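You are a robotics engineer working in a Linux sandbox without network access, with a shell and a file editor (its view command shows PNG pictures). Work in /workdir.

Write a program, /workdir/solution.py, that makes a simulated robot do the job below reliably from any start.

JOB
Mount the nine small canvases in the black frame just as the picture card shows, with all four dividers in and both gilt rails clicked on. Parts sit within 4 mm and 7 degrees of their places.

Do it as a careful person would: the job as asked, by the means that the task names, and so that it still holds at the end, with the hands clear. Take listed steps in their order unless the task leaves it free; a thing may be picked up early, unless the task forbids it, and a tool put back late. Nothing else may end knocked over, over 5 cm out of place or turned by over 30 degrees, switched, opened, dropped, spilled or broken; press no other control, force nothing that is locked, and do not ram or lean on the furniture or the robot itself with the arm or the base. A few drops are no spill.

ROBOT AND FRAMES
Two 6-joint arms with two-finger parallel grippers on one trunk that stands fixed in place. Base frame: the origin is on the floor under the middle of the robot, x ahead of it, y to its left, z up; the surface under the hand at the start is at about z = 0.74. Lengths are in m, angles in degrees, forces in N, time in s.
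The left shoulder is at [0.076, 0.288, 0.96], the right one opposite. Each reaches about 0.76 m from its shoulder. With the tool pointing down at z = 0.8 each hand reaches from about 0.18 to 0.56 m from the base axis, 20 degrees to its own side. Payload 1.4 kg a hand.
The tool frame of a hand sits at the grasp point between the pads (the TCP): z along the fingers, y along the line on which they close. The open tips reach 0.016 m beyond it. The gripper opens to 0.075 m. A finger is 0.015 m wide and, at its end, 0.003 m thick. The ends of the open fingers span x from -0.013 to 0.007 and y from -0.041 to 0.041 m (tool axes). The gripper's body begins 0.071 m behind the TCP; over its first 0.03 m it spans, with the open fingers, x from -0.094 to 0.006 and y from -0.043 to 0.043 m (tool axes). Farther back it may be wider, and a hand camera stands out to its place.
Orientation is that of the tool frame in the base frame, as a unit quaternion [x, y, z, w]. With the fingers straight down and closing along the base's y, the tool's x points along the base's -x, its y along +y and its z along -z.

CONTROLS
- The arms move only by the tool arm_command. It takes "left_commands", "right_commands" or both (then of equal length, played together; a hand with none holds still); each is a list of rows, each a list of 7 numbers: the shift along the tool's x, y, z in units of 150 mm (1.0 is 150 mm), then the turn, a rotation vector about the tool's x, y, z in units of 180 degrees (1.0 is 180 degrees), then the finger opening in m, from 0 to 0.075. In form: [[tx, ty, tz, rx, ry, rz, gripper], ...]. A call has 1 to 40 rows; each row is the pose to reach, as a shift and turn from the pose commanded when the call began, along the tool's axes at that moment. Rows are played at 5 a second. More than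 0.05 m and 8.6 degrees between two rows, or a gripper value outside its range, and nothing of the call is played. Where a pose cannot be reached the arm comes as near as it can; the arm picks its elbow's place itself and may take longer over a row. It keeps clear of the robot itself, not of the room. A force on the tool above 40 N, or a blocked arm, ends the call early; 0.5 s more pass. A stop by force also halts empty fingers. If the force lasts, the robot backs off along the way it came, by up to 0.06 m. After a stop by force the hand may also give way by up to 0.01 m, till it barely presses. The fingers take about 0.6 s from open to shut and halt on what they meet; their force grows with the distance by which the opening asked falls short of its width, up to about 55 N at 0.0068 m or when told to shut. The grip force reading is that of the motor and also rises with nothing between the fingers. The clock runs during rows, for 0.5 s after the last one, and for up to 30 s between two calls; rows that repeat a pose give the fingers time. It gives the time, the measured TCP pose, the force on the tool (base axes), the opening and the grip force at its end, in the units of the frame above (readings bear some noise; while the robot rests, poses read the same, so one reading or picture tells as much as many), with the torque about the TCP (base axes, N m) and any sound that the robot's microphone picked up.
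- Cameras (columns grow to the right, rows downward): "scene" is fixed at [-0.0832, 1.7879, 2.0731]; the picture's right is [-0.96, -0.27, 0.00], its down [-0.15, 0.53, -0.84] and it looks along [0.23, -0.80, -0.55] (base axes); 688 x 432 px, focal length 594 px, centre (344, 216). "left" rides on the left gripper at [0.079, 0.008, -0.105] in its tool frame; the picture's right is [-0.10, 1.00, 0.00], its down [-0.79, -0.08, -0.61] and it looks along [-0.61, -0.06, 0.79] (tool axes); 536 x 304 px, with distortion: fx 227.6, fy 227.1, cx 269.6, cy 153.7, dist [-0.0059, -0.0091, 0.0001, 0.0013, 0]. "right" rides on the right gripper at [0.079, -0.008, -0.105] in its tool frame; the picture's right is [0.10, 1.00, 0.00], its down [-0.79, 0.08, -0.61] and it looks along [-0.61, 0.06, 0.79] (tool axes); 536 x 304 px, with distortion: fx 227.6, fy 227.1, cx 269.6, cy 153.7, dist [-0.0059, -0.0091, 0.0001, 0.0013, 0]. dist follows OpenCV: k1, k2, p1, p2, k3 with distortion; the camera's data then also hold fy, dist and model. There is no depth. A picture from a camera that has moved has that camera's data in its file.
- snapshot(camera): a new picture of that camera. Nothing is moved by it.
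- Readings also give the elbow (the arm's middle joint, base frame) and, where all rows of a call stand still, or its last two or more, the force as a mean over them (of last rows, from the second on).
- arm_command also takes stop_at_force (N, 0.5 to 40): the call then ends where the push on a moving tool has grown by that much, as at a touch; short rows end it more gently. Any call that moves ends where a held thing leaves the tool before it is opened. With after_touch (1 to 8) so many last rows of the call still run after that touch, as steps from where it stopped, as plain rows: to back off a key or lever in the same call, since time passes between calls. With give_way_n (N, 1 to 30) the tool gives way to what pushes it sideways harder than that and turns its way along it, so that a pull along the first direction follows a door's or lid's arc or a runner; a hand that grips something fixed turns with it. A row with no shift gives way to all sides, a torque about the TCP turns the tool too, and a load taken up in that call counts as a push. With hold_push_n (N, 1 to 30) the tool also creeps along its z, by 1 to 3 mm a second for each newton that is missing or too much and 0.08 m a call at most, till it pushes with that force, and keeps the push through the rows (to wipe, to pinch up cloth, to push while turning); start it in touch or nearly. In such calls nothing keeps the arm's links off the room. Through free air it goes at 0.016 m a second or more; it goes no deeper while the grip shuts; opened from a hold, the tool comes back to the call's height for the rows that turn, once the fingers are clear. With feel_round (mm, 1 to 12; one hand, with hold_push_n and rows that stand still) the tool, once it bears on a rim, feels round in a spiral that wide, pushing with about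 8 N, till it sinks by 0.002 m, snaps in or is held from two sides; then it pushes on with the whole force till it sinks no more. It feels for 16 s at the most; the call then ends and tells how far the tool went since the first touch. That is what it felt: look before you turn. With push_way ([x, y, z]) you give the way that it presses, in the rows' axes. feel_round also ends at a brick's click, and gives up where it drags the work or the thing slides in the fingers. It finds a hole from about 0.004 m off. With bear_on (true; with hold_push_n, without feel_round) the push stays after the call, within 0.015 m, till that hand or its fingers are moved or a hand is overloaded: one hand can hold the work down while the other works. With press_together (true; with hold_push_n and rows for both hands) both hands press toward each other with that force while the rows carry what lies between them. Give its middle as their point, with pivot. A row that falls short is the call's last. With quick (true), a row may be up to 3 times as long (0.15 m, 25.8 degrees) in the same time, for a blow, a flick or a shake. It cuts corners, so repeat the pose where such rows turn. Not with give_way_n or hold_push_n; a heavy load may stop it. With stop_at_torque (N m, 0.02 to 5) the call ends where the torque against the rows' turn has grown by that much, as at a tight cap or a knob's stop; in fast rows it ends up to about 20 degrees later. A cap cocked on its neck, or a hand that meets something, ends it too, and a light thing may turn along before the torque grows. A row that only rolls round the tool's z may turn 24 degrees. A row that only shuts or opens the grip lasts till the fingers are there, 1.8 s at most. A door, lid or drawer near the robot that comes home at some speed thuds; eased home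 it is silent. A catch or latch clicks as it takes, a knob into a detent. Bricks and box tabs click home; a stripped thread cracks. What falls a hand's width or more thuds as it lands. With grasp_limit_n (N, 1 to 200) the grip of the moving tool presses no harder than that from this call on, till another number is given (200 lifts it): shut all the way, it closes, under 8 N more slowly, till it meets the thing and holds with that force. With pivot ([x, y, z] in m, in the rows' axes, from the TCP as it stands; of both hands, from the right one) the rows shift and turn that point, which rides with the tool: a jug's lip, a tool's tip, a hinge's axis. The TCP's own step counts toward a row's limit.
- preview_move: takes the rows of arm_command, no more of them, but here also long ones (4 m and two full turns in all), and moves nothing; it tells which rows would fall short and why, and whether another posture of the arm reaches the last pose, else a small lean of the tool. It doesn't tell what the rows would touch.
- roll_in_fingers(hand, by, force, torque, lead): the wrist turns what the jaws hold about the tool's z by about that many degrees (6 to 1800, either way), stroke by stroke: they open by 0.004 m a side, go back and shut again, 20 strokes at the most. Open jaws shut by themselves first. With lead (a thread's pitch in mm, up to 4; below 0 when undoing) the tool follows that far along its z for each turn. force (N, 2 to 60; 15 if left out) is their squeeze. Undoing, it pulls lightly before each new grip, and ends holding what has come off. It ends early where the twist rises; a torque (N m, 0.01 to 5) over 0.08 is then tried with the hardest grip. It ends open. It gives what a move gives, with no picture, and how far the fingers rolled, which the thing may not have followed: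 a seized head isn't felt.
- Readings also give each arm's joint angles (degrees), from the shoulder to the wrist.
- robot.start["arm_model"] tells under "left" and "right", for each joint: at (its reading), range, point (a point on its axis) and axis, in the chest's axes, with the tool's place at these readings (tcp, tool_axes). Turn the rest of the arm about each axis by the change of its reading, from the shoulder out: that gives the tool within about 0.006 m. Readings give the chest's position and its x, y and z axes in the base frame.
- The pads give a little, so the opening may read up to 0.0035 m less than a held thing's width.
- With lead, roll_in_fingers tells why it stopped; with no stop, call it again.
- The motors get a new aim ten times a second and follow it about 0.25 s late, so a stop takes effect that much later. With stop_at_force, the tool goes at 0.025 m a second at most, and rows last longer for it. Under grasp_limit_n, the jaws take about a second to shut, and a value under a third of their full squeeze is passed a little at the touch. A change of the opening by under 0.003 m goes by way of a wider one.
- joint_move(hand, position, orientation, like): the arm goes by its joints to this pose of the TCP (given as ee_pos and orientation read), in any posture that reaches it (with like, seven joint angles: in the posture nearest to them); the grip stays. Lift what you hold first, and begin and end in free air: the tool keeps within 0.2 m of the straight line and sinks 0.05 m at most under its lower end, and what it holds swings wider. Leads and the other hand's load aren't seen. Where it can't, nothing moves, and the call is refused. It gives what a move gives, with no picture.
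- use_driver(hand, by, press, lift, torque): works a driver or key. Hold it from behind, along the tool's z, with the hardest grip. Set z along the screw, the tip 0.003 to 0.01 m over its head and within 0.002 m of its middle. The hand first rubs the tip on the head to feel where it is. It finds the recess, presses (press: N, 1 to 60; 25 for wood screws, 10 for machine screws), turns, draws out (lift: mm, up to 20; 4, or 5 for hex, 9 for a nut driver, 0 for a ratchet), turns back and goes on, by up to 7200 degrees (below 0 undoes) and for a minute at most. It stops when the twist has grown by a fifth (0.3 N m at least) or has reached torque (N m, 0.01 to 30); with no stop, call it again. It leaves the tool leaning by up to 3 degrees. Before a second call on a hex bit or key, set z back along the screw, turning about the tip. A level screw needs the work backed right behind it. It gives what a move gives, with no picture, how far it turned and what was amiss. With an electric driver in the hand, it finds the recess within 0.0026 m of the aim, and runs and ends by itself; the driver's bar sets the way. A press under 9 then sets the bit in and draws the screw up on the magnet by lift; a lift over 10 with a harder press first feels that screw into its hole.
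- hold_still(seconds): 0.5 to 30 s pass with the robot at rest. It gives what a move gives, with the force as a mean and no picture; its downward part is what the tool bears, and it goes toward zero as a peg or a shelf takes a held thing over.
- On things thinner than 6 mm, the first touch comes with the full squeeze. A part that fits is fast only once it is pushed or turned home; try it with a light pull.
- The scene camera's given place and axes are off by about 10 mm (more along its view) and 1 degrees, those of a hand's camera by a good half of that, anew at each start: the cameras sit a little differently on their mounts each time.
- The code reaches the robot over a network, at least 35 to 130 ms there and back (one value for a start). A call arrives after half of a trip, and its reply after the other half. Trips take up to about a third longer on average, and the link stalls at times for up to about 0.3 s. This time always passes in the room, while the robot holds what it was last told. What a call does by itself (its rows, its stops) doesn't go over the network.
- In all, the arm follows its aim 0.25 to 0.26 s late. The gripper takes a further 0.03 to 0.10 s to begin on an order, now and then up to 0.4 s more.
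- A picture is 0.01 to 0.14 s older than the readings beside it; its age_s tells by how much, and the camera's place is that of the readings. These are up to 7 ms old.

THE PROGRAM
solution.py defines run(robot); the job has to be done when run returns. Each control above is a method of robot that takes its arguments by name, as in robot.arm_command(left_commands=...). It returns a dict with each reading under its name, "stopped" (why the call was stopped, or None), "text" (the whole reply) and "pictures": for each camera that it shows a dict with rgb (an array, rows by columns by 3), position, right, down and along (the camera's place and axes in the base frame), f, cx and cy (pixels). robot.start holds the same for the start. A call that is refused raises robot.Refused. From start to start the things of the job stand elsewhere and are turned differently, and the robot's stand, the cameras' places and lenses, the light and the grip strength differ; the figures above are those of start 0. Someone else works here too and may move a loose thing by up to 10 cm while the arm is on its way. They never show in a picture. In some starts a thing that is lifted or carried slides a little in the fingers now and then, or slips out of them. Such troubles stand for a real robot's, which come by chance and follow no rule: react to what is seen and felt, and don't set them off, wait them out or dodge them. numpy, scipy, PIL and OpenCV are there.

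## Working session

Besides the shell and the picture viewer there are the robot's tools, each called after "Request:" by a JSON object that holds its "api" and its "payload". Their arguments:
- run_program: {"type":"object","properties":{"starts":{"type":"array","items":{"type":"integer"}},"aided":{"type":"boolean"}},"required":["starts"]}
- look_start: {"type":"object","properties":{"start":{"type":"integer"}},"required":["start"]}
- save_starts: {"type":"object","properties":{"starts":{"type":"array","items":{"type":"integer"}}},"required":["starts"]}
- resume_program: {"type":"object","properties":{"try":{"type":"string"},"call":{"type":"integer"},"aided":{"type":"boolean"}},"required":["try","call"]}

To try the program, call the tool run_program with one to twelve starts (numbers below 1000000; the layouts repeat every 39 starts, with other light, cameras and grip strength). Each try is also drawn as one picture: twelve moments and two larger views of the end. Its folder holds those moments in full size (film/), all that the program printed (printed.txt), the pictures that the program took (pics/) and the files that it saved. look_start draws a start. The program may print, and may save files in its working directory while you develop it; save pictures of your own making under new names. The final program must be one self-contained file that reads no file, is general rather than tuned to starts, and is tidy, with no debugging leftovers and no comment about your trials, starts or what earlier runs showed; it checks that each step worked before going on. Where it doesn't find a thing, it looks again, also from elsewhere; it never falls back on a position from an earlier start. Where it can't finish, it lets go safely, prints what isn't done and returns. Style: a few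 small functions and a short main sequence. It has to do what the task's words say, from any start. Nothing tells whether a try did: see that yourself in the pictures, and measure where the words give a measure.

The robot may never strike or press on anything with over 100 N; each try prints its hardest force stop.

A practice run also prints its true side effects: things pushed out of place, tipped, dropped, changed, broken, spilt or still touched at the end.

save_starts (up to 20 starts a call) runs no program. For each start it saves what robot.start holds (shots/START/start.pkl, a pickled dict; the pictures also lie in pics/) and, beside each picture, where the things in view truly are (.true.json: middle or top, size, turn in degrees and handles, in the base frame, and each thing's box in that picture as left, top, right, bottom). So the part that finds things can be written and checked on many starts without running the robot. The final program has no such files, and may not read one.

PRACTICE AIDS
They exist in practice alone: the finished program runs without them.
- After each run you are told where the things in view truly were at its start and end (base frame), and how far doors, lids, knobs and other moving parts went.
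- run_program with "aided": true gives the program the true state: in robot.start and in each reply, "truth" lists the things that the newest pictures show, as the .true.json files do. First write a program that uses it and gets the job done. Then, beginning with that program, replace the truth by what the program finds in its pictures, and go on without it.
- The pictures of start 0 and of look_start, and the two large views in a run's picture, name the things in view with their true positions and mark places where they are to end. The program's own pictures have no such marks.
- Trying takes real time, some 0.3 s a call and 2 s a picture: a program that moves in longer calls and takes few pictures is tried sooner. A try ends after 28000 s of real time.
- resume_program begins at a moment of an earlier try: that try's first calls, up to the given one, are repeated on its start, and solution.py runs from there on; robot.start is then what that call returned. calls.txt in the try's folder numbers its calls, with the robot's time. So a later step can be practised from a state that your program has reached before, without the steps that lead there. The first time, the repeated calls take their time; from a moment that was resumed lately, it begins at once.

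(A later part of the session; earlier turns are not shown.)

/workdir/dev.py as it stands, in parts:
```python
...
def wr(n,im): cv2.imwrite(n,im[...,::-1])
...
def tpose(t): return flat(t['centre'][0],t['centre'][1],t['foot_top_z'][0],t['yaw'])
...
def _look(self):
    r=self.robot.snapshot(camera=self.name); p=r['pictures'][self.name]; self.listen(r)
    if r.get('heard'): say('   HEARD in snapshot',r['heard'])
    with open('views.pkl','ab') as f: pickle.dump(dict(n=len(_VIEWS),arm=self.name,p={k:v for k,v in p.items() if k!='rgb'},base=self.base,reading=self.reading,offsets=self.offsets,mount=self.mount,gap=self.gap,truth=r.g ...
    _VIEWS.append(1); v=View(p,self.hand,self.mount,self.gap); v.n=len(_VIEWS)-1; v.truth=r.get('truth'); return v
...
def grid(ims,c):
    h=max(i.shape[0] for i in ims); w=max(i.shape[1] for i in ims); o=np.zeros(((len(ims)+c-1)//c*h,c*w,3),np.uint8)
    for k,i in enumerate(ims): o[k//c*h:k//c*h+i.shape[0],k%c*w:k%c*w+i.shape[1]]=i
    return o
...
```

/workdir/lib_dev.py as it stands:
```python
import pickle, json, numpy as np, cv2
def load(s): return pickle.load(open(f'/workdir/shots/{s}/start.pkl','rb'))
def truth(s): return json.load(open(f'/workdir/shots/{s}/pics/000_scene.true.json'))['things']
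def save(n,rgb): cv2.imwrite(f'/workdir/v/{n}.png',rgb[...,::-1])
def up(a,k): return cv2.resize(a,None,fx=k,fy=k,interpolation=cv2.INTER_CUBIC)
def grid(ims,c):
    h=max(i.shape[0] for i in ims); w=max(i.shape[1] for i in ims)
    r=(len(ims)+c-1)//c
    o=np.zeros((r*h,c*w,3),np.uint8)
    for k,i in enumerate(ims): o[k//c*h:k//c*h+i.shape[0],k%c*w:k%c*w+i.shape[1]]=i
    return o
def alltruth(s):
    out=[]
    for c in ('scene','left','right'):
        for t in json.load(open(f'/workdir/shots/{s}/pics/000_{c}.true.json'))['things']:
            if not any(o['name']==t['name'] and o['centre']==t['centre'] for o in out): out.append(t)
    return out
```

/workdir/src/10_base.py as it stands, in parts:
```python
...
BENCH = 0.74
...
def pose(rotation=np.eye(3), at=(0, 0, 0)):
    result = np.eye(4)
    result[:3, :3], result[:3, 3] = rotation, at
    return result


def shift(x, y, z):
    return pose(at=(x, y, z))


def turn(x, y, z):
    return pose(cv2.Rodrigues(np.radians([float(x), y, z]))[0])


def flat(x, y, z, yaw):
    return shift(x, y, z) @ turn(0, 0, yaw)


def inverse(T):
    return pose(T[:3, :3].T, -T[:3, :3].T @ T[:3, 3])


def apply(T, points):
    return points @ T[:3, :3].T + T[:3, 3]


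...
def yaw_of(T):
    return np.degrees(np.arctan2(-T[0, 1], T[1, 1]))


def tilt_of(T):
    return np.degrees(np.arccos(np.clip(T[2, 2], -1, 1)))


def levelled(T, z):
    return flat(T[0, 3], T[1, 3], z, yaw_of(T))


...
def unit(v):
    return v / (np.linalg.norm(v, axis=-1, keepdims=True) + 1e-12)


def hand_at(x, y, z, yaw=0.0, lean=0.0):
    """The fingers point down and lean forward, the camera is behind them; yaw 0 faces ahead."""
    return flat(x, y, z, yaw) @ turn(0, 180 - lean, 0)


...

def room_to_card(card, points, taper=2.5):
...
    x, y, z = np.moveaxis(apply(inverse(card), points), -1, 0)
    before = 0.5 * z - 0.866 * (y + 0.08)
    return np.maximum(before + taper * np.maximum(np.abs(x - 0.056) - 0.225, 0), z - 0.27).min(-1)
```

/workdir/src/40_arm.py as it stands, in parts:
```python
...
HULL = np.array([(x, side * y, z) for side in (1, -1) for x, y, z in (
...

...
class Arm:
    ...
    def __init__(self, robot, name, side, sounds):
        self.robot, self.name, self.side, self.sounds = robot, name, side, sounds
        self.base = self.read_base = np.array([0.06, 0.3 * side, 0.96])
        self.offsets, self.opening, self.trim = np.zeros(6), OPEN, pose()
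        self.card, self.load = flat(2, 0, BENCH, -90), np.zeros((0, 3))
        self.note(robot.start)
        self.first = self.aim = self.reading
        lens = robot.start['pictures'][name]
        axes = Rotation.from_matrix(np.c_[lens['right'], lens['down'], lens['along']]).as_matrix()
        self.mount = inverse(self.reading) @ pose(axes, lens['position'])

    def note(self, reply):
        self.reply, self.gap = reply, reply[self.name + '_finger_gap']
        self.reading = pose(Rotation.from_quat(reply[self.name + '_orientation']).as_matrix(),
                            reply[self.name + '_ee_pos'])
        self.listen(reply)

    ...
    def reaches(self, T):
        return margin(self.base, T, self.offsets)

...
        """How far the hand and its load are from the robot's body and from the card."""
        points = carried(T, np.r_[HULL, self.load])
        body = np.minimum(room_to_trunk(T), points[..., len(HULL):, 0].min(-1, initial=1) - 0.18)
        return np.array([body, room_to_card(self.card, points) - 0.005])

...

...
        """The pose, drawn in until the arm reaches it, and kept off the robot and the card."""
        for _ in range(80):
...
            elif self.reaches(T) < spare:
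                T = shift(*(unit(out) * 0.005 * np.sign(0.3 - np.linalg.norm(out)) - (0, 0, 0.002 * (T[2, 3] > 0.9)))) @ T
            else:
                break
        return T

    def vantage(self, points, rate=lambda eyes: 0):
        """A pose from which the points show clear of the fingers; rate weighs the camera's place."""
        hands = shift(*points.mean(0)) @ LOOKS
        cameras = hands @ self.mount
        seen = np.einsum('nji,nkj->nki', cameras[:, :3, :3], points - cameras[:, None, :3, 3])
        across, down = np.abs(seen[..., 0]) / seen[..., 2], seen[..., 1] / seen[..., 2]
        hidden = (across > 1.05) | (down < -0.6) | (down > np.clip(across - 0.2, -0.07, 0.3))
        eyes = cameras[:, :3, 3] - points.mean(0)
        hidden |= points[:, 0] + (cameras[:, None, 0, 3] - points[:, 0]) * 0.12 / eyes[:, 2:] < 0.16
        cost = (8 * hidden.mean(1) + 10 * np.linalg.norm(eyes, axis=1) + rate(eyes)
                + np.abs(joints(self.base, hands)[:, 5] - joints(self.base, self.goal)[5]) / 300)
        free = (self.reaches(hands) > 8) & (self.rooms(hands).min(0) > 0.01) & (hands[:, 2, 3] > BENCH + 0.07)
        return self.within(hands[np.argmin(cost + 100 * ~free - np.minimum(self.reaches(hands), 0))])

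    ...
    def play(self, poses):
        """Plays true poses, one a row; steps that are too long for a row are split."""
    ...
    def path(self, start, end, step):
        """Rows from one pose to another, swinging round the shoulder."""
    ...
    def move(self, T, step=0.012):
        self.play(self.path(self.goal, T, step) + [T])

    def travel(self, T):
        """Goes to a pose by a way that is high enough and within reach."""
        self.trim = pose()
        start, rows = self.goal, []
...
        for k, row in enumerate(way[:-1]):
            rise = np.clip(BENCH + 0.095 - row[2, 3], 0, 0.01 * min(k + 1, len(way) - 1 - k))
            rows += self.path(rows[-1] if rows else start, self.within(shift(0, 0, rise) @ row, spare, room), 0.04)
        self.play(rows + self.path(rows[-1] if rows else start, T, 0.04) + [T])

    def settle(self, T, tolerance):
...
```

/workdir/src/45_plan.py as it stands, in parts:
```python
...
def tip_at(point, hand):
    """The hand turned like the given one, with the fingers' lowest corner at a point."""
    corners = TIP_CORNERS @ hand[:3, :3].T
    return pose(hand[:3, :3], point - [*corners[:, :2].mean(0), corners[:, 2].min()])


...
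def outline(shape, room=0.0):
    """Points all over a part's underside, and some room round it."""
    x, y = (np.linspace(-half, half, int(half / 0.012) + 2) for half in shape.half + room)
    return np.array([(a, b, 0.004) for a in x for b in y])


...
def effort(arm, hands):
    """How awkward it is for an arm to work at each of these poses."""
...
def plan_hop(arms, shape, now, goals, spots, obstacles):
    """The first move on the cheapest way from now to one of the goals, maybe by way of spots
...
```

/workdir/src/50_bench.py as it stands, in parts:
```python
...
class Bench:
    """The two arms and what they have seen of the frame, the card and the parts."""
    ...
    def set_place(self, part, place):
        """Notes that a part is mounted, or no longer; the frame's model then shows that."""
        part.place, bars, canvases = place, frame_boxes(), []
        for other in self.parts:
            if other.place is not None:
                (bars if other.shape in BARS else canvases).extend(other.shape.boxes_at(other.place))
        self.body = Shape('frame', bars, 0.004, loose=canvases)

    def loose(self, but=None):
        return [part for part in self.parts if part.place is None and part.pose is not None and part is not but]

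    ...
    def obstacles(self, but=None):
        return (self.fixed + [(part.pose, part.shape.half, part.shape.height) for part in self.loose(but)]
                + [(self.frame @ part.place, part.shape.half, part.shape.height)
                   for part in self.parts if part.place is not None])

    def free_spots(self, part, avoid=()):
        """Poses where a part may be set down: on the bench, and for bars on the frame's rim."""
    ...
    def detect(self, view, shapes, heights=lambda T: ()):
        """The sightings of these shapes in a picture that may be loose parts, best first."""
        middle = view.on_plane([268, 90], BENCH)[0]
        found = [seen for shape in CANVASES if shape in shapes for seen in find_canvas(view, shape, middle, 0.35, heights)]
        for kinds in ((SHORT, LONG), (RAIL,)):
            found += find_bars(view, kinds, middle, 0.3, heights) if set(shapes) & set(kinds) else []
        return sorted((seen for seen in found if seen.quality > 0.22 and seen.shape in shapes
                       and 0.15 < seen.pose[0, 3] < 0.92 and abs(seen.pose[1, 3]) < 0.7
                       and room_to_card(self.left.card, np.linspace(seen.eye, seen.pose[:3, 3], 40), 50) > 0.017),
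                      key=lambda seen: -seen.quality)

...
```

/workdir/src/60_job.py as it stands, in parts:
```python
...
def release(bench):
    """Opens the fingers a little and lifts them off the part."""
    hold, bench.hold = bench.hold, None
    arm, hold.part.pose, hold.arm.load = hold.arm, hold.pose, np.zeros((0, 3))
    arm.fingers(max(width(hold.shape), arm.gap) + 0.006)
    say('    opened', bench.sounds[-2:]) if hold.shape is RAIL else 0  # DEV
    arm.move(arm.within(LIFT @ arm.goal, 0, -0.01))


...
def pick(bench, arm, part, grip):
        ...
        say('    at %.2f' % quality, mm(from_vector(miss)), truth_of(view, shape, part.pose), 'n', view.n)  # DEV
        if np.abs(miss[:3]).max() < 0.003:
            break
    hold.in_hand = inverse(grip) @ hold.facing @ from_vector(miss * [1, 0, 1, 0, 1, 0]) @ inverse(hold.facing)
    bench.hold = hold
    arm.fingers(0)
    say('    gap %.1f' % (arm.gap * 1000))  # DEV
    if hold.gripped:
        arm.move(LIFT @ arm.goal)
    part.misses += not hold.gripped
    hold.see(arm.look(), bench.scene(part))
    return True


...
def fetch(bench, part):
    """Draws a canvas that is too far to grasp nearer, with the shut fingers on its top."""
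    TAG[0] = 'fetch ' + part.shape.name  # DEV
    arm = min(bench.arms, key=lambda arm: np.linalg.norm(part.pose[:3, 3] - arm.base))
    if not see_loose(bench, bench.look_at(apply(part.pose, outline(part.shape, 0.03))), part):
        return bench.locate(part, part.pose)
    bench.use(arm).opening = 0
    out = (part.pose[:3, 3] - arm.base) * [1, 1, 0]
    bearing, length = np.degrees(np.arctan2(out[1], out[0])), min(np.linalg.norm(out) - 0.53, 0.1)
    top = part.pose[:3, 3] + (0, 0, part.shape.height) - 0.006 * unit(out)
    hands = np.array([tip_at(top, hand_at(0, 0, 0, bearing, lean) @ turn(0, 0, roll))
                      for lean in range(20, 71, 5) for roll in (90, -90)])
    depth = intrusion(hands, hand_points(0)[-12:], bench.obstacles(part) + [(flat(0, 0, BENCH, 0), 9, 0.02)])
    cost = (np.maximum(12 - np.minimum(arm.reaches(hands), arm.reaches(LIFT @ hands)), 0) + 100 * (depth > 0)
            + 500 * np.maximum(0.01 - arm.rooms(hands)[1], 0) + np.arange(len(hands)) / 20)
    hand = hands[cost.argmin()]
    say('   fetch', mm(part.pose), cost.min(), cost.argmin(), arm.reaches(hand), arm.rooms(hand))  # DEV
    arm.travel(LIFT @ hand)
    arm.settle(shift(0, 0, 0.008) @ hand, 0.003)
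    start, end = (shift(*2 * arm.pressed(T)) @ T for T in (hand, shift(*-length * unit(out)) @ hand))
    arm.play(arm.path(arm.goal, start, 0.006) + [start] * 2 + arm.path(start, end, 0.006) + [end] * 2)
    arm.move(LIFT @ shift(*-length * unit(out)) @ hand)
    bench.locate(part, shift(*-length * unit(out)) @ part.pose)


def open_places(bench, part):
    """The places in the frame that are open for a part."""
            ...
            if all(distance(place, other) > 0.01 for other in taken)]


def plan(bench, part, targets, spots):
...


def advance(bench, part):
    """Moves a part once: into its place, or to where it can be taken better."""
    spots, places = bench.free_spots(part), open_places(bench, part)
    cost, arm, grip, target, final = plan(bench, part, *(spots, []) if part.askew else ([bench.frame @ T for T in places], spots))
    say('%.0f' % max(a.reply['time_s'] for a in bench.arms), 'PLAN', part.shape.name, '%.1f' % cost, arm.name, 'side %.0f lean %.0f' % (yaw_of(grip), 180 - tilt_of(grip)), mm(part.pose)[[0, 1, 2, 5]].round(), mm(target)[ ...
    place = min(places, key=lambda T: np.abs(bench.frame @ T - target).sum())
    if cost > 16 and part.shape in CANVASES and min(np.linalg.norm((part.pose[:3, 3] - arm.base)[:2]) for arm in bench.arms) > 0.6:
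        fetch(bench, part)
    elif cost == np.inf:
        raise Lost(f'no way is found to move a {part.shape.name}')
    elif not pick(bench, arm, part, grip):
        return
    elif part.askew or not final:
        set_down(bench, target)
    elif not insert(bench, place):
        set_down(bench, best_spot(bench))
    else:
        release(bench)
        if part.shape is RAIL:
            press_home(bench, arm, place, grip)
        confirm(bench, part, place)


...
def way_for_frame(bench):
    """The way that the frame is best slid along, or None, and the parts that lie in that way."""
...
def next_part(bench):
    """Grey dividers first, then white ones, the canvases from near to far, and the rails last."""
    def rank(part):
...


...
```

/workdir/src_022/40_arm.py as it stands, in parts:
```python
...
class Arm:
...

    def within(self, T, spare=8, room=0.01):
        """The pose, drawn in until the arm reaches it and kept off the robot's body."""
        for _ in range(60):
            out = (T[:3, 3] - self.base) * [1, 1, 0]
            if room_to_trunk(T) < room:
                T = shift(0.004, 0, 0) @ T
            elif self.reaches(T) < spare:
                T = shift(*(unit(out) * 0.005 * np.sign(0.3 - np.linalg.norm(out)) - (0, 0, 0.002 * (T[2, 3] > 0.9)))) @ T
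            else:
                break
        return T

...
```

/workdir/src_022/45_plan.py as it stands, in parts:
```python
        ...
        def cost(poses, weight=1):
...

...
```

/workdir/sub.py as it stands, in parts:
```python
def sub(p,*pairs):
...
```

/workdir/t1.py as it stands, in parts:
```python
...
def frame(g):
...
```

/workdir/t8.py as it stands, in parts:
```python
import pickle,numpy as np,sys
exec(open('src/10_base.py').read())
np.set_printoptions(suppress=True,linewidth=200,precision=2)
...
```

```bash
cd /workdir; cat > t34.py <<'E'
# offline planner sim with the real Bench
exec(open('dev.py').read())
from lib_dev import alltruth,load
import sys
def say(*a): pass
class R:
    def __init__(s,k): s.start=load(k)
def sim(k):
    b=Bench(R(k)); tr=alltruth(k); F=tpose([t for t in tr if 'frame' in t['name']][0]); b.frame=F; b.edge=.295 if k in(3,30) else .185
    card=flat(F[0,3]+.235,F[1,3]+.07,BENCH,-90); b.left.card=b.right.card=card
    b.fixed=[(card @ shift(0.056, 0.018, 0), np.array([0.21, 0.098]), 0.265)]
    b.places.update({shape: [flat(*cell, 0.006, 0)] for shape, cell in zip(CANVASES, CELLS)})
    for t in tr:
        sh={'short divider':SHORT,'long divider':LONG,'gilt rail':RAIL}.get(t['name']) or next((c for c in CANVASES if c.name==t['name']),None)
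        p=next((p for p in b.parts if p.shape is sh and p.pose is None),None)
        if p: p.pose=tpose(t)
    ys = np.concatenate([apply(part.pose, outline(part.shape))[:, 1] for part in b.loose()]); b.span = max(ys.min(), -0.5), min(ys.max() + 0.02, 0.5)
    b.fixed += [(levelled(part.pose, BENCH), np.array([0.024, 0.075]), 0.012) for part in b.loose() if part.shape in (SHORT, LONG)]
    out='%d F %.2f %.2f %.0f '%(k,F[0,3],F[1,3],yaw_of(F)); worst=0; hops=0
    for _ in range(12):
        way,bl=way_for_frame(b)
        if way is None: break
        if bl:
            p=min(bl,key=lambda p:p.pose[1,3]); c,arm,G,spot,_=plan(b,p,b.free_spots(p,way),[]); p.pose=spot; out+='clr%.0f '%c
        else:
            c=plan_hop(b.arms, FRAME, b.frame, [way[-1]], [], b.obstacles())[0]; b.frame=way[-1]; out+='>%.2f,%.2f c%.0f '%(*b.frame[:2,3],c)
    while b.loose():
        p=next_part(b); w=''
        for j in range(6):
            places=open_places(b,p); c,arm,G,T,done=plan(b,p,[b.frame@P for P in places],b.free_spots(p))
            d=(b.right.base-p.pose[:3,3])*[1,1,0]
            if c>16 and p.shape in CANVASES and np.linalg.norm(d)>.6: p.pose=shift(*unit(d)*min(np.linalg.norm(d)-.53,.1))@p.pose; w+='f'; continue
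            if not np.isfinite(c): w+='!!'; break
            w+=arm.name[0].upper()+'%d'%round(180-tilt_of(G))+('*' if c>14 else ''); p.pose=T; hops+=1
            if done: worst=max(worst,effort(arm,T@G)); break
        b.set_place(p,min(places,key=lambda P:np.abs(b.frame@P-T).sum())); out+=w+' '
    print(out,hops,'%.1f'%worst,flush=True)
for k in map(int,sys.argv[1:]): sim(k)
E
(python3 t34.py $(seq 0 19) > o1.txt 2>&1 &  python3 t34.py $(seq 20 38) > o2.txt 2>&1; wait); cat o1.txt o2.txt | cut -c1-200
```

```text
0 F 0.46 -0.03 -89 >0.38,-0.03 c0 L0 L0 L0 L0 R10 R0 R0R0 R0 R0 R10L10 R20 R40L0 L0 L16  17 0.7
1 F 0.44 -0.12 -90 clr0 >0.38,-0.12 c0 L8 R8 L8 R8 R13 R0 R13 R0 R0 R0 R20 !! R30 L0 L0R8  15 1.6
2 F 0.47 0.02 -92 >0.38,-0.00 c0 L0 L0 L0 L0 R0R10 R0 R0 R10 R0R10 R20 R10 R30R0 R40L0 L0 L8  19 0.7
3 F 0.54 -0.14 -90 >0.40,-0.14 c0 L8 R24 L8 R16 R10 R0 R0 R10 R10 R20R0 fR30R0 fR30 fR40R0 L0 L0R8  19 1.6
4 F 0.43 0.02 -94 >0.40,0.02 c0 L0 L0 L0 L0 R0 R13R10 R0L0 R13R10 R10 R0 R20 R40L0 L0 L8  18 0.7
5 F 0.37 -0.05 -91 L0 L0 L0 L0 R0 R0 R0 R0 R13 R0R10 R20R0 !! R40R0 L0 L16  17 1.4
6 F 0.48 -0.05 171 clr0 clr3 >0.38,-0.01 c0 L0 L0 L0 L0 R10 R0 R0 R0 R0R0 R13 R20 R20R20 L20 L16 L16  17 1.1
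7 F 0.34 -0.04 178 >0.36,-0.04 c0 L0 L0 L0 L0 R13R0 R13R0 R0 R10 R0 R0 R0 R0 R10 L0 L0R8  18 3.0
8 F 0.39 0.07 -86 L0 L0 L0 L0 R0 R10 R0L10 R10 R10 R20 R10 R20L10 !! L0 L8  16 0.8
9 F 0.52 -0.04 -100 clr0 clr0 >0.38,-0.02 c0 L0 L0 L0 L0 R0 R10 R0 R10 R0 R10 R10R0 L0 fR20L0 L8 L8  17 1.3
10 F 0.42 0.07 -93 L0 L0 L0 L0 R10 R0L0 R0L10 L13L0 R20 R0 R0R10 R10 !! L0 L8  18 0.9
11 F 0.44 0.01 -90 clr0 >0.38,0.02 c0 L0 L0 L0 L0 R0R0 R0 R10 R0 R10 R20 R10 L0L20 R30L0 L0 L8  18 0.7
12 F 0.45 -0.09 -95 >0.37,-0.03 c0 L0 L0 L0 L0 R0 R0R0 R0 R0 R20 R30L10 R30 f!! fR30L0 L8 L16  17 1.6
13 F 0.45 0.03 91 >0.38,0.01 c0 L0 L0 L0 L0 R13R10 R0 R0R0 R20 R0 R10 R10R0 R20R0 R30R0 L8 L8  20 0.7
14 F 0.47 -0.09 -88 >0.38,-0.09 c0 L0 L8 L0 L8 R0 R0 R0R0 R0 R10 !! fR20R0 fR20 fR30R0 L8 L0R0  18 0.7
15 F 0.46 -0.13 -85 clr0 >0.38,-0.13 c0 L8 R8 L8 R0 R0 R0 R0 R0 R0 R0 R10R0 R40R0 fR20R0 L0 L32R0  19 0.1
16 F 0.51 0.02 -93 clr0 >0.38,-0.02 c0 L0 L0 L0 L0 R0 R0 R0 R0 R10 L0 R20 R30R10 R40L0 L0 L16  17 0.7
17 F 0.44 -0.09 -90 >0.38,-0.08 c0 L0 R8 L0 R0 R0 R0 R0 R0 R0 R0R0 R20 R40*R0 R40R10 L0 L24R0  19 0.7
18 F 0.34 -0.04 -90 >0.36,-0.04 c0 L0 L8 L8 L8 R0 R0R0 R0 R0 R10 R0R10 !! R26R0 !! L0 L0R16  17 0.4
19 F 0.46 0.07 -90 clr0 >0.38,0.03 c0 L0 L0 L0 L0 R0R10 R0 R10 R10 R0 R0 R10L10 L0L10 R40L0 L0 L8  19 0.7
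20 F 0.48 -0.03 -92 >0.38,-0.03 c0 L0 L0 L0 L0 R10 R0 R0 R0 R0 R0 R10 R30R10 fR30 L0 L16  16 1.6
21 F 0.49 -0.03 -89 clr0 >0.38,-0.03 c0 L0 L0 L0 L0 R0 R0 R0 R10 R0R10 R10 L0 R20 R30 L0 L16  16 1.6
22 F 0.41 -0.14 -91 L8 R8 L8 R0 R13 R13 R13 R0 R10 R0 R0 !! R20 L8 L0R0  15 0.7
23 F 0.39 -0.09 -90 L0 L8 L0 R8 R13 R13 R0 R0 R0R0 R0 R30 R0 !! L0 L0L0R0  17 1.6
24 F 0.45 0.01 -80 >0.38,-0.01 c0 L0 L0 L0 L0 R10L0 R0R0 R0 R10 R0R0 R10 R10L0 R30 fR20R0 L0 L16  20 1.6
25 F 0.44 -0.05 -91 >0.40,-0.03 c0 L0 L0 L0 L8 R0R10 R0R20 R0 R10 R0 R20 R10 R20R0 f!! L0 L8R0  18 0.7
26 F 0.46 0.02 -91 clr0 >0.38,0.00 c0 L0 L0 L0 L0 R0 R0 R0R10 R0 R20 R0 R10 R20L0 R10 L0 L8  17 0.7
27 F 0.52 -0.03 -87 clr0 clr0 >0.38,-0.03 c0 L0 L0 L0 L0 R0 R13 R0 R0 R10 R0 R10 R10R0 R30R10 L0 L16  17 0.9
28 F 0.57 0.02 -93 clr0 >0.38,-0.00 c1 L0 L0 L0 L0 R0 R10 R0 R0R10 R0R0 R10 R20 R30L10 fR30 L0 L8  18 1.6
29 F 0.50 -0.15 88 clr0 >0.38,-0.13 c0 L8 R16 L8 R8 R0 R0 R0 R0R0 R0 R10R0 R10 R20 R40R0 L0 L0R8  19 0.7
30 F 0.58 -0.09 2 clr0 >0.40,-0.09 c0 L8 L8 L8 L16 R0R10 R0 R0 R0 R10R10 R10 R30 R40L0 R40R0 L8 L16R8  20 1.6
31 F 0.48 0.03 -89 >0.38,0.01 c0 L0 L0 L0 L0 R0 R0R0 R0 R0 R0R0 R10R0 R30L0 R20L0 R30 L0 L8  20 1.6
32 F 0.44 0.02 -88 >0.38,0.02 c0 L0 L0 L0 L0 R0 R0 R10 L20 R0R0 R10 R10 R10R10 R30L0 L0 L8  18 0.7
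33 F 0.46 0.02 -92 >0.38,0.00 c0 L0 L0 L0 L0 R13R10 R0 R0 R10 R10 R0R0 R20 R13R0 R40R0 L0 L8  19 0.7
34 F 0.43 -0.09 -92 >0.38,-0.07 c0 L0 L8 L0 L8 R0 R0 R0 R0 R0 R0 R10R0 R40R0 fR20 L0 L0R16  18 0.7
35 F 0.54 -0.04 -90 clr0 >0.38,-0.01 c0 L0 L0 L0 L0 R0R0 R0 R10 R0 R10 R10 R20 R40L10 fR30R0 L0 L16  18 0.7
36 F 0.50 -0.13 -85 clr0 >0.38,-0.13 c0 L8 R16 L8 R8 R0R0 R0 R0 R0 R0 R10 R30R0 fR20 fR30R0 L0 L0R8  19 0.7
37 F 0.39 -0.09 -90 L0 R8 L0 R0 R13R0 R13R0 R13 R0 R0 R0R0 R10 R10 !! L0 L0L0R0  19 0.3
38 F 0.54 -0.09 -90 clr0 >0.38,-0.08 c0 L0 L8 L0 L8 R0 R0 R0 R10 R0 R10R0 R40R0 R40R10 fR20R0 L0 L0R16  20 0.4
```

```bash
cd /workdir; cat > t35.py <<'E'
exec(open('dev.py').read())
from lib_dev import load
rows=[]
for k in range(39):
    s=load(k); p=s['pictures']['scene']
    for h in('left','right'):
        T=pose(Rotation.from_quat(s[h+'_orientation']).as_matrix(),s[h+'_ee_pos'])
        e=apply(inverse(T),np.array(p['position'])); d=np.linalg.norm(e); rows.append((k,h,d,unit(e),p['f']/d))
rows.sort(key=lambda r:-abs(r[3][0])*r[4]**.5)
ims=[]
for k,h,d,u,sc in rows[:6]+sorted(rows,key=lambda r:-abs(r[3][1])*r[4])[:2]:
    s=load(k); p=s['pictures']['scene']; T=pose(Rotation.from_quat(s[h+'_orientation']).as_matrix(),s[h+'_ee_pos'])
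    C=pose(np.c_[p['right'],p['down'],p['along']],p['position'])
    def px(P): q=apply(inverse(C)@T,np.array(P,float)); return q[:,:2]/q[:,2:]*p['f']+[p['cx'],p['cy']]
    c=px([(-.02,0,-.11)])[0]; K=400/(.36*sc); M=np.array([[K,0,200-K*c[0]],[0,K,200-K*c[1]]])
    im=cv2.warpAffine(p['rgb'],M,(400,400),flags=cv2.INTER_CUBIC); im=(255*(im/255.)**.5).astype(np.uint8)
    for q in px(HULL): cv2.circle(im,tuple(np.int32(K*(q-c)+200)),2,(255,0,0),-1)
    cv2.putText(im,'%d %s %s'%(k,h,u.round(1)),(4,14),0,.5,(255,255,0)); ims.append(im)
wr('v/a.png',grid(ims,4))
E
python3 t35.py
```

```text
(no output)
```

View /workdir/v/a.png

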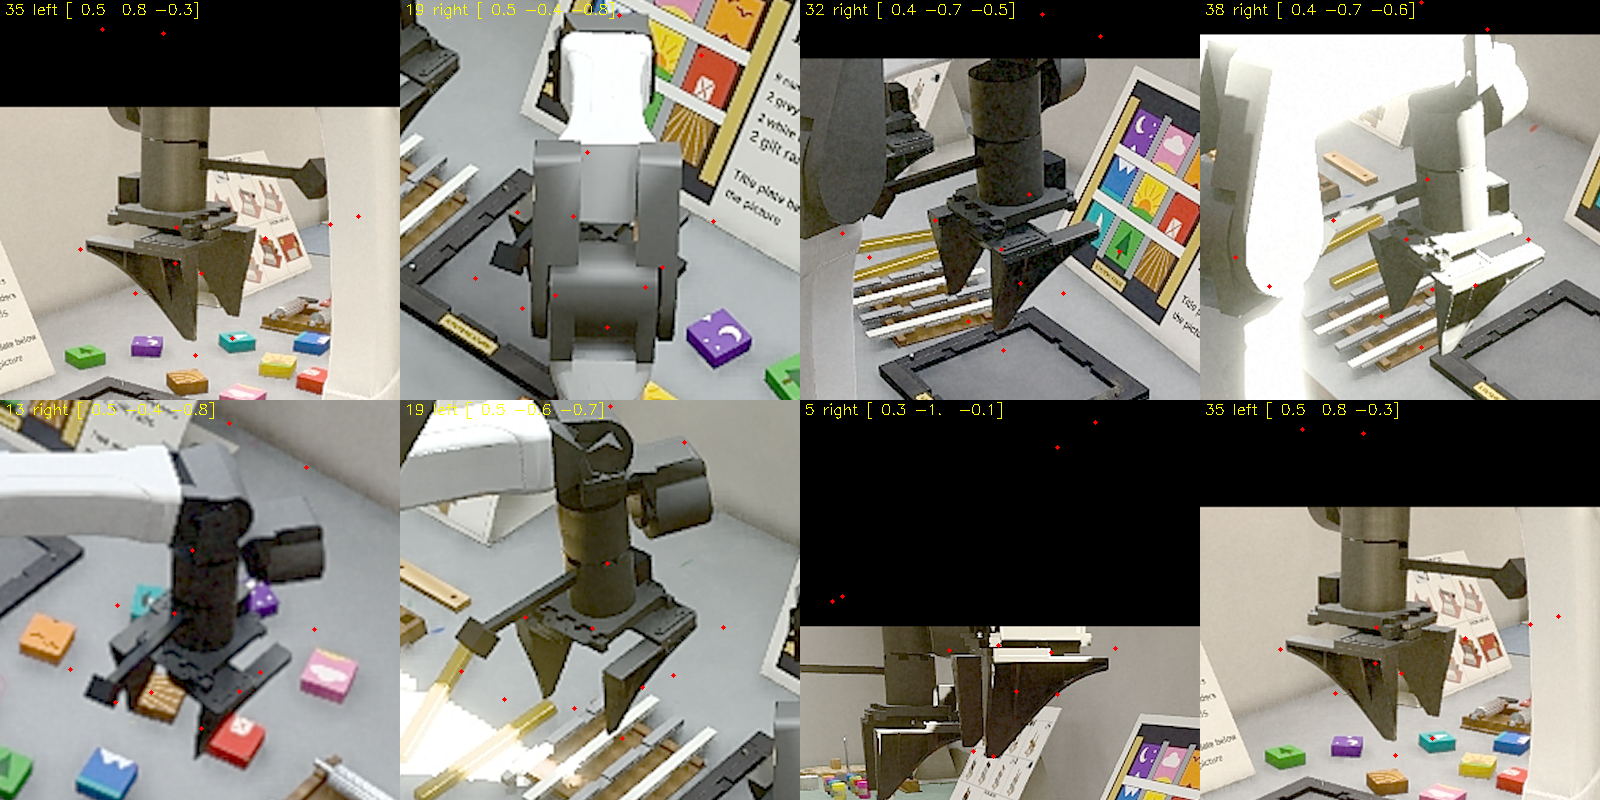

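```bash
cd /workdir; python3 - <<'E'
from sub import sub
sub('10_base.py',('''def room_to_card(card, points, taper=2.5):
    """Roughly how far a set of points is from the leaning picture card."""''','''def room_to_card(card, points, taper=50):
    """Roughly how far a set of points is from the leaning picture card. A small taper keeps
    them off the space beside it too."""'''))
sub('50_bench.py',(', 40), 50) > 0.017',', 40)) > 0.017'))
sub('40_arm.py',('''    (0, 0.03, 0.016), (-0.05, 0.05, -0.035), (-0.094, 0.07, -0.071), (0.006, 0.07, -0.071),
    (0.111, 0.025, -0.105), (-0.09, 0.04, -0.24))])''','''    (0, 0.03, 0.016), (-0.045, 0.045, -0.03), (-0.094, 0.05, -0.068), (0.006, 0.05, -0.06),
    (0.111, 0.015, -0.105), (-0.075, 0.03, -0.2), (-0.015, 0.03, -0.2))])'''),
('def rooms(self, T):','def rooms(self, T, taper=50):'),('room_to_card(self.card, points) - 0.005','room_to_card(self.card, points, taper) - 0.005'),
('def within(self, T, spare=8, rooms=0.01):','def within(self, T, spare=8, room=0.01):'),
('''            out, (at_body, at_card) = (T[:3, 3] - self.base) * [1, 1, 0], self.rooms(T) < rooms
            if at_body or at_card:
                T = shift(0.003 * at_body - 0.003 * at_card, 0, 0.002 * at_card) @ T
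''','''            out, (at_body, at_card) = (T[:3, 3] - self.base) * [1, 1, 0], self.rooms(T, 2.5) < (room, 0.01)
            if at_body or at_card:
                T = shift(0.003 * at_body, 0, 0.002 * at_card) @ shift(*-0.003 * at_card * self.card[:3, 1]) @ T
'''),
('(self.rooms(hands).min(0) > 0.01)','(self.rooms(hands, 2.5).min(0) > 0.01)'),
('''        start, rows = self.goal, []
        way, ends = self.path(start, T, 0.025), np.array([start, T])
        spare, room = min(8, *self.reaches(ends)), self.rooms(ends).min(1, initial=0.01)
        for k, row in enumerate(way[:-1]):
            rise = np.clip(BENCH + 0.095 - row[2, 3], 0, 0.01 * min(k + 1, len(way) - 1 - k))
            rows += self.path(rows[-1] if rows else start, self.within(shift(0, 0, rise) @ row, spare, room), 0.04)
        self.play(rows + self.path(rows[-1] if rows else start, T, 0.04) + [T])
''','''        rows, ends = [self.goal], np.array([self.goal, T])
        way = rows + self.path(self.goal, T, 0.025)
        spare, room = min(8, *self.reaches(ends)) - 0.01, min(0.01, *self.rooms(ends)[0]) - 1e-4
        for k, row in enumerate(way):
            rise = np.clip(BENCH + 0.095 - row[2, 3], 0, 0.01 * min(k, len(way) - 1 - k))
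            rows += self.path(rows[-1], self.within(shift(0, 0, rise) @ row, spare, room), 0.035)
        self.play(rows[2:] + self.path(rows[-1], T, 0.015))
'''))
sub('60_job.py',('arm.move(arm.within(LIFT @ arm.goal, 0, -0.01))','arm.move(LIFT @ arm.goal)'),
('''    hands = np.array([tip_at(top, hand_at(0, 0, 0, bearing, lean) @ turn(0, 0, roll))
                      for lean in range(20, 71, 5) for roll in (90, -90)])
''','''    choices = np.array(list(itertools.product(range(-30, 31, 15), range(20, 71, 5), (90, -90))))
    hands = np.array([tip_at(top, hand_at(0, 0, 0, bearing + yaw, lean) @ turn(0, 0, roll)) for yaw, lean, roll in choices])
'''),
('+ np.arange(len(hands)) / 20)','+ np.abs(choices) @ (0.05, 0.02, 0))'),('cost.min(), cost.argmin(),','cost.min(), choices[cost.argmin()],'),
('''and min(np.linalg.norm((part.pose[:3, 3] - arm.base)[:2]) for arm in bench.arms) > 0.6:''','''and part.pose[0, 3] > 0.54 and not part.askew:'''),
('min(np.linalg.norm(out) - 0.53, 0.1)','np.clip(np.linalg.norm(out) - 0.53, 0.06, 0.1)'))
t=open('t34.py').read().replace("np.linalg.norm(d)>.6: p.pose=shift(*unit(d)*min(np.linalg.norm(d)-.53,.1))","p.pose[0,3]>.54: p.pose=shift(*unit(d)*np.clip(np.linalg.norm(d)-.53,.06,.1))")
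open('t34.py','w').write(t)
E
(python3 t34.py 1 5 8 10 12 14 > o1.txt 2>&1 &  python3 t34.py 18 22 23 25 37 7 > o2.txt 2>&1; wait); cat o1.txt o2.txt | cut -c1-200
```

```text
1 F 0.44 -0.12 -90 clr0 >0.38,-0.12 c0 L8 R8 L8 R8 R13 R0 R13 R0 R0 R0 R20 fR40R0 R30 L0 L0R8  17 1.6
5 F 0.37 -0.05 -91 L0 L0 L0 L0 R0 R0 R0 R0 R13 R0R10 R10 fR30R0 R40R0 L0 L16  18 1.4
8 F 0.39 0.07 -86 L0 L0 L0 L0 R0 R10 R0L10 R10 R10 R20 R10 R20L10 fR40*L0 L0 L8  18 0.8
10 F 0.42 0.07 -93 L0 L0 L0 L0 R10 R0L0 R0L10 L13L0 R20 R0 R0R10 R10 fR30L0 L0 L8  20 0.9
12 F 0.45 -0.09 -95 >0.37,-0.03 c0 L0 L0 L0 L0 R0 R0R0 R0 R0 R20 R30L10 R30 ffR26R0 fR30L0 L8 L16  19 1.6
14 F 0.47 -0.09 -88 >0.38,-0.09 c0 L0 L8 L0 L8 R0 R0 R0R0 R0 R10 fR40R0 fR20R0 fR20 fR30R0 L8 L0R0  20 0.7
18 F 0.34 -0.04 -90 >0.36,-0.04 c0 L0 L8 L8 L8 R0 R0R0 R0 R0 R10 R0R10 !! R20L0 !! L0 L0R16  17 0.4
22 F 0.41 -0.14 -91 L8 R8 L8 R0 R13 R13 R13 R0 R10 R0 R0 fR30R0 R20 L8 L0R0  17 0.7
23 F 0.39 -0.09 -90 L0 L8 L0 R8 R13 R13 R0 R0 R0R0 R0 R30 R0 fR40*R10 L0 L0L0R0  19 1.6
25 F 0.44 -0.05 -91 >0.40,-0.03 c0 L0 L0 L0 L8 R0R10 R0R20 R0 R10 R0 R20 R10 R20R0 fR40*L0 L0 L8R0  20 0.7
37 F 0.39 -0.09 -90 L0 R8 L0 R0 R13R0 R13R0 R13 R0 R0 R0R0 R10 R10 fR30 L0 L0L0R0  20 1.6
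7 F 0.34 -0.04 178 >0.36,-0.04 c0 L0 L0 L0 L0 R13R0 R13R0 R0 R10 R0 R0 R0 R0 R10 L0 L0R8  18 3.0
```

```bash
cd /workdir; sed -i 's/part.pose\[0, 3\] > 0.54 and/part.pose[0, 3] > 0.46 and/' src/60_job.py; sed -i "s/p.pose\[0,3\]>.54/p.pose[0,3]>.46/; s/w+='!!'/w+='!!'+str(mm(p.pose)[:2])/" t34.py; python3 t34.py 18; cat > lg.sh <<'E'
#!/bin/bash
# condensed log
grep -v "frame 0.[6-9]\|frame 1.0\|held [01].[06-9]\|  seen \|line up\|settle\|CHECKP\|  gap \|loose [01].[07-9]\| at [01].[04-9]" runs/$1/log.txt | cut -c1-${2:-150}
E
cat solution.py
```

```text
18 F 0.34 -0.04 -90 >0.36,-0.04 c0 L0 L8 L8 L8 R0 R0R0 R0 R0 R10 R0R10 fR30R0 R20L0 fL40R0 L0 L0R16  21 0.4
exec(open('/workdir/dev.py').read())
```

Request:
{"api": "run_program", "payload": {"starts": [0,7,18,3,12,29], "aided": true}}

```text
start 0: the program ran to its end; ended at 1425 s after 603 calls; force stops 0; side effects: none; picture: runs/023_start0/film.png
truly, at the start (base frame, m): floater frame middle [0.464, -0.027, 0.751], turned -89.0 degrees; short divider middle [0.474, 0.272, 0.757], turned -90.0 degrees; long divider middle [0.474, 0.228, 0.757], turned -90.0 degrees; short divider middle [0.474, 0.184, 0.757], turned -90.0 degrees; long divider middle [0.474, 0.14, 0.757], turned -90.0 degrees; moon canvas middle [0.566, -0.335, 0.751], turned 4.0 degrees; cloud canvas middle [0.334, -0.335, 0.751], turned -126.0 degrees; bird canvas middle [0.547, -0.226, 0.751], turned 84.0 degrees; mountain canvas middle [0.694, -0.394, 0.751], turned -90.0 degrees; sun canvas middle [0.359, -0.222, 0.751], turned -156.0 degrees; lake canvas middle [0.597, -0.46, 0.751], turned -175.0 degrees; tree canvas middle [0.46, -0.473, 0.751], turned -71.0 degrees; field canvas middle [0.446, -0.248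, 0.751], turned 35.0 degrees; gilt rail middle [0.385, 0.329, 0.747], turned -87.0 degrees; gilt rail middle [0.591, 0.388, 0.747], turned -136.0 degrees; rimmed roller middle [0.46, -0.61, 0.767], turned -90.0 degrees
truly, at the end (base frame, m): floater frame middle [0.386, -0.024, 0.751], turned -87.0 degrees; short divider middle [0.388, -0.057, 0.751], turned -87.0 degrees; long divider middle [0.353, -0.026, 0.751], turned -177.0 degrees; short divider middle [0.385, 0.008, 0.751], turned -87.0 degrees; long divider middle [0.419, -0.023, 0.751], turned -177.0 degrees; moon canvas middle [0.448, 0.046, 0.757], turned -86.0 degrees; cloud canvas middle [0.451, -0.021, 0.757], turned -87.0 degrees; bird canvas middle [0.454, -0.086, 0.757], turned -87.0 degrees; mountain canvas middle [0.382, 0.041, 0.757], turned -87.0 degrees; sun canvas middle [0.386, -0.025, 0.757], turned -87.0 degrees; barn canvas middle [0.388, -0.091, 0.757], turned -87.0 degrees; lake canvas middle [0.316, 0.036, 0.757], turned -87.0 degrees; tree canvas middle [0.32, -0.027, 0.757], turned -87.0 degrees; field canvas middle [0.322, -0.092, 0.757], turned -87.0 degrees; gilt rail middle [0.392, -0.132, 0.763], turned -87.0 degrees; gilt rail middle [0.381, 0.084, 0.763], turned -87.0 degrees
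All parts are mounted.

start 7: the program ran to its end; ended at 1358 s after 582 calls; force stops 0; side effects: none; picture: runs/023_start7/film.png
truly, at the start (base frame, m): floater frame middle [0.34, -0.037, 0.751], turned 178.0 degrees; short divider middle [0.387, 0.261, 0.757], turned -92.0 degrees; long divider middle [0.386, 0.217, 0.757], turned -92.0 degrees; short divider middle [0.384, 0.173, 0.757], turned -92.0 degrees; long divider middle [0.382, 0.13, 0.757], turned -92.0 degrees; moon canvas middle [0.446, -0.216, 0.751], turned 110.0 degrees; cloud canvas middle [0.525, -0.397, 0.751], turned 166.0 degrees; bird canvas middle [0.545, -0.502, 0.751], turned -166.0 degrees; mountain canvas middle [0.328, -0.394, 0.751], turned 90.0 degrees; sun canvas middle [0.232, -0.232, 0.751], turned -8.0 degrees; barn canvas middle [0.351, -0.213, 0.751], turned 62.0 degrees; lake canvas middle [0.336, -0.324, 0.751], turned 84.0 degrees; tree canvas middle [0.242, -0.313, 0.751], turned -55.0 degrees; field canvas middle [0.248, -0.414, 0.751], turned -115.0 degrees; gilt rail middle [0.479, 0.328, 0.747], turned -82.0 degrees; gilt rail middle [0.337, 0.405, 0.747], turned -99.0 degrees
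truly, at the end (base frame, m): floater frame middle [0.344, -0.042, 0.751], turned 177.0 degrees; short divider middle [0.377, -0.044, 0.751], turned 177.0 degrees; long divider middle [0.343, -0.075, 0.751], turned -93.0 degrees; short divider middle [0.311, -0.041, 0.751], turned 177.0 degrees; long divider middle [0.346, -0.009, 0.751], turned -93.0 degrees; moon canvas middle [0.406, -0.112, 0.757], turned 178.0 degrees; cloud canvas middle [0.34, -0.109, 0.757], turned 178.0 degrees; bird canvas middle [0.275, -0.106, 0.757], turned 177.0 degrees; mountain canvas middle [0.409, -0.046, 0.757], turned 177.0 degrees; sun canvas middle [0.344, -0.043, 0.757], turned 177.0 degrees; barn canvas middle [0.278, -0.04, 0.757], turned 177.0 degrees; lake canvas middle [0.411, 0.02, 0.757], turned 177.0 degrees; tree canvas middle [0.347, 0.023, 0.757], turned 177.0 degrees; field canvas middle [0.283, 0.026, 0.757], turned 178.0 degrees; gilt rail middle [0.236, -0.037, 0.763], turned 178.0 degrees; gilt rail middle [0.452, -0.047, 0.763], turned 177.0 degrees
All parts are mounted.

start 18: the program ran to its end; ended at 1710 s after 733 calls; force stops 1, the hardest at 42 N; side effects: none; picture: runs/023_start18/film.png
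truly, at the start (base frame, m): floater frame middle [0.338, -0.042, 0.751], turned -90.0 degrees; short divider middle [0.46, 0.254, 0.757], turned -90.0 degrees; long divider middle [0.459, 0.21, 0.757], turned -90.0 degrees; short divider middle [0.459, 0.166, 0.757], turned -90.0 degrees; long divider middle [0.459, 0.122, 0.757], turned -90.0 degrees; moon canvas middle [0.459, -0.337, 0.751], turned 73.0 degrees; cloud canvas middle [0.388, -0.471, 0.751], turned -70.0 degrees; bird canvas middle [0.42, -0.239, 0.751], turned -79.0 degrees; mountain canvas middle [0.625, -0.356, 0.751], turned -30.0 degrees; sun canvas middle [0.536, -0.252, 0.751], turned 59.0 degrees; barn canvas middle [0.326, -0.267, 0.751], turned 138.0 degrees; lake canvas middle [0.302, -0.478, 0.751], turned 19.0 degrees; tree canvas middle [0.532, 0.032, 0.751], turned 89.0 degrees; field canvas middle [0.386, -0.387, 0.751], turned -90.0 degrees; gilt rail middle [0.455, 0.336, 0.747], turned -76.0 degrees; gilt rail middle [0.314, 0.432, 0.747], turned 85.0 degrees
truly, at the end (base frame, m): floater frame middle [0.354, -0.038, 0.751], turned -91.0 degrees; short divider middle [0.353, -0.071, 0.751], turned -91.0 degrees; long divider middle [0.321, -0.038, 0.751], turned 179.0 degrees; short divider middle [0.354, -0.006, 0.751], turned -90.0 degrees; long divider middle [0.387, -0.039, 0.751], turned 179.0 degrees; moon canvas middle [0.42, 0.026, 0.757], turned -91.0 degrees; cloud canvas middle [0.42, -0.039, 0.757], turned -91.0 degrees; bird canvas middle [0.419, -0.105, 0.757], turned -90.0 degrees; sun canvas middle [0.354, -0.038, 0.757], turned -90.0 degrees; barn canvas middle [0.353, -0.104, 0.757], turned -91.0 degrees; lake canvas middle [0.289, 0.027, 0.757],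 turned -91.0 degrees; tree canvas middle [0.288, -0.037, 0.757], turned -91.0 degrees; field canvas middle [0.286, -0.102, 0.757], turned -91.0 degrees; gilt rail middle [0.355, 0.07, 0.763], turned -91.0 degrees; gilt rail middle [0.352, -0.146, 0.763], turned -91.0 degrees; canvas ledge middle [0.309, 0.61, 0.749], turned -90.0 degrees
All parts are mounted.

start 3: the program ran to its end; ended at 510 s after 229 calls; force stops 0; side effects: none; picture: runs/023_start3/film.png
truly, at the start (base frame, m): floater frame middle [0.538, -0.135, 0.751], turned -90.0 degrees; short divider middle [0.518, 0.161, 0.757], turned -96.0 degrees; long divider middle [0.513, 0.117, 0.757], turned -96.0 degrees; short divider middle [0.509, 0.073, 0.757], turned -96.0 degrees; long divider middle [0.505, 0.029, 0.757], turned -96.0 degrees; moon canvas middle [0.542, -0.386, 0.751], turned 94.0 degrees; cloud canvas middle [0.448, -0.37, 0.751], turned -33.0 degrees; bird canvas middle [0.395, -0.524, 0.751], turned 69.0 degrees; mountain canvas middle [0.718, -0.571, 0.751], turned -134.0 degrees; sun canvas middle [0.503, -0.494, 0.751], turned -105.0 degrees; barn canvas middle [0.56, -0.309, 0.751], turned 125.0 degrees; lake canvas middle [0.602, -0.47, 0.751], turned -1.0 degrees; tree canvas middle [0.752, -0.354, 0.751], turned -67.0 degrees; field canvas middle [0.795, -0.458, 0.751], turned -36.0 degrees; gilt rail middle [0.476, 0.223, 0.747], turned -96.0 degrees; gilt rail middle [0.509, 0.341, 0.747], turned -104.0 degrees
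truly, at the end (base frame, m): floater frame middle [0.538, -0.135, 0.751], turned -90.0 degrees; short divider middle [0.518, 0.161, 0.757], turned -96.0 degrees; long divider middle [0.513, 0.117, 0.757], turned -96.0 degrees; short divider middle [0.509, 0.073, 0.757], turned -96.0 degrees; long divider middle [0.505, 0.029, 0.757], turned -96.0 degrees; moon canvas middle [0.542, -0.386, 0.751], turned 94.0 degrees; cloud canvas middle [0.448, -0.37, 0.751], turned -33.0 degrees; bird canvas middle [0.395, -0.524, 0.751], turned 69.0 degrees; mountain canvas middle [0.718, -0.571, 0.751], turned -134.0 degrees; sun canvas middle [0.503, -0.494, 0.751], turned -105.0 degrees; barn canvas middle [0.56, -0.309, 0.751], turned 125.0 degrees; lake canvas middle [0.602, -0.47, 0.751], turned -1.0 degrees; tree canvas middle [0.752, -0.354, 0.751], turned -67.0 degrees; field canvas middle [0.795, -0.458, 0.751], turned -36.0 degrees; gilt rail middle [0.476, 0.223, 0.747], turned -96.0 degrees; gilt rail middle [0.509, 0.341, 0.747], turned -104.0 degrees
Stopped: a field canvas is not found
Not mounted: grey divider, grey divider, white divider, white divider, moon canvas, cloud canvas, bird canvas, mountain canvas, sun canvas, barn canvas, lake canvas, tree canvas, field canvas, gilt rail, gilt rail

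start 12: the program ran to its end; ended at 1532 s after 656 calls; force stops 0; side effects: none; picture: runs/023_start12/film.png
truly, at the start (base frame, m): floater frame middle [0.452, -0.09, 0.751], turned -95.0 degrees; short divider middle [0.544, 0.242, 0.757], turned -114.0 degrees; long divider middle [0.527, 0.202, 0.757], turned -114.0 degrees; short divider middle [0.509, 0.162, 0.757], turned -114.0 degrees; long divider middle [0.492, 0.121, 0.757], turned -114.0 degrees; moon canvas middle [0.622, -0.341, 0.751], turned 132.0 degrees; cloud canvas middle [0.563, -0.522, 0.751], turned 150.0 degrees; bird canvas middle [0.415, -0.302, 0.751], turned 23.0 degrees; mountain canvas middle [0.698, -0.541, 0.751], turned 53.0 degrees; sun canvas middle [0.631, -0.44, 0.751], turned -83.0 degrees; barn canvas middle [0.518, -0.291, 0.751], turned 6.0 degrees; lake canvas middle [0.702, -0.103, 0.751], turned 32.0 degrees; tree canvas middle [0.373, -0.386, 0.751], turned 158.0 degrees; field canvas middle [0.46, -0.454, 0.751], turned 173.0 degrees; gilt rail middle [0.545, 0.401, 0.747], turned 85.0 degrees; gilt rail middle [0.543, 0.337, 0.747], turned -85.0 degrees
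truly, at the end (base frame, m): floater frame middle [0.411, -0.049, 0.751], turned -96.0 degrees; short divider middle [0.408, -0.082, 0.751], turned -96.0 degrees; long divider middle [0.378, -0.046, 0.751], turned 174.0 degrees; short divider middle [0.414, -0.017, 0.751], turned -96.0 degrees; long divider middle [0.444, -0.052, 0.751], turned 174.0 degrees; moon canvas middle [0.482, 0.01, 0.757], turned -96.0 degrees; cloud canvas middle [0.475, -0.055, 0.757], turned -96.0 degrees; bird canvas middle [0.47, -0.121, 0.757], turned -95.0 degrees; mountain canvas middle [0.416, 0.017, 0.757], turned -96.0 degrees; sun canvas middle [0.41, -0.05, 0.757], turned -96.0 degrees; barn canvas middle [0.404, -0.115, 0.757], turned -95.0 degrees; lake canvas middle [0.351, 0.022, 0.757], turned -96.0 degrees; tree canvas middle [0.345, -0.043, 0.757], turned -96.0 degrees; field canvas middle [0.338, -0.107, 0.757], turned -95.0 degrees; gilt rail middle [0.422, 0.058, 0.763], turned 84.0 degrees; gilt rail middle [0.401, -0.157, 0.763], turned 85.0 degrees
All parts are mounted.

start 29: the program ran to its end; ended at 1286 s after 551 calls; force stops 0; side effects: none; picture: runs/023_start29/film.png
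truly, at the start (base frame, m): floater frame middle [0.503, -0.15, 0.751], turned 88.0 degrees; short divider middle [0.458, 0.173, 0.757], turned -91.0 degrees; long divider middle [0.457, 0.129, 0.757], turned -91.0 degrees; short divider middle [0.456, 0.085, 0.757], turned -91.0 degrees; long divider middle [0.455, 0.041, 0.757], turned -91.0 degrees; moon canvas middle [0.593, -0.346, 0.751], turned -63.0 degrees; cloud canvas middle [0.5, -0.535, 0.751], turned -159.0 degrees; bird canvas middle [0.505, -0.322, 0.751], turned 93.0 degrees; mountain canvas middle [0.651, -0.485, 0.751], turned -163.0 degrees; sun canvas middle [0.545, -0.427, 0.751], turned 96.0 degrees; barn canvas middle [0.371, -0.466, 0.751], turned -125.0 degrees; lake canvas middle [0.399, -0.579, 0.751], turned -166.0 degrees; tree canvas middle [0.427, -0.383, 0.751], turned -77.0 degrees; field canvas middle [0.32, -0.249, 0.751], turned -10.0 degrees; gilt rail middle [0.488, 0.22, 0.747], turned -90.0 degrees; gilt rail middle [0.435, 0.32, 0.747], turned 50.0 degrees
truly, at the end (base frame, m): floater frame middle [0.409, -0.076, 0.751], turned 84.0 degrees; short divider middle [0.455, 0.207, 0.757], turned -96.0 degrees; long divider middle [0.372, -0.337, 0.745], turned -66.0 degrees; short divider middle [0.445, 0.119, 0.757], turned -96.0 degrees; long divider middle [0.332, 0.22, 0.745], turned -49.0 degrees; moon canvas middle [0.593, -0.346, 0.751], turned -63.0 degrees; cloud canvas middle [0.5, -0.535, 0.751], turned -159.0 degrees; bird canvas middle [0.505, -0.322, 0.751], turned 93.0 degrees; mountain canvas middle [0.651, -0.485, 0.751], turned -163.0 degrees; sun canvas middle [0.545, -0.427, 0.751], turned 96.0 degrees; barn canvas middle [0.371, -0.466, 0.751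], turned -125.0 degrees; lake canvas middle [0.399, -0.579, 0.751], turned -166.0 degrees; tree canvas middle [0.427, -0.383, 0.751], turned -77.0 degrees; field canvas middle [0.32, -0.249, 0.751], turned -10.0 degrees; gilt rail middle [0.488, 0.232, 0.747], turned -96.0 degrees; gilt rail middle [0.435, 0.32, 0.747], turned 50.0 degrees
Stopped: a grey divider does not go into its place
Not mounted: grey divider, grey divider, white divider, white divider, moon canvas, cloud canvas, bird canvas, mountain canvas, sun canvas, barn canvas, lake canvas, tree canvas, field canvas, gilt rail, gilt rail
```

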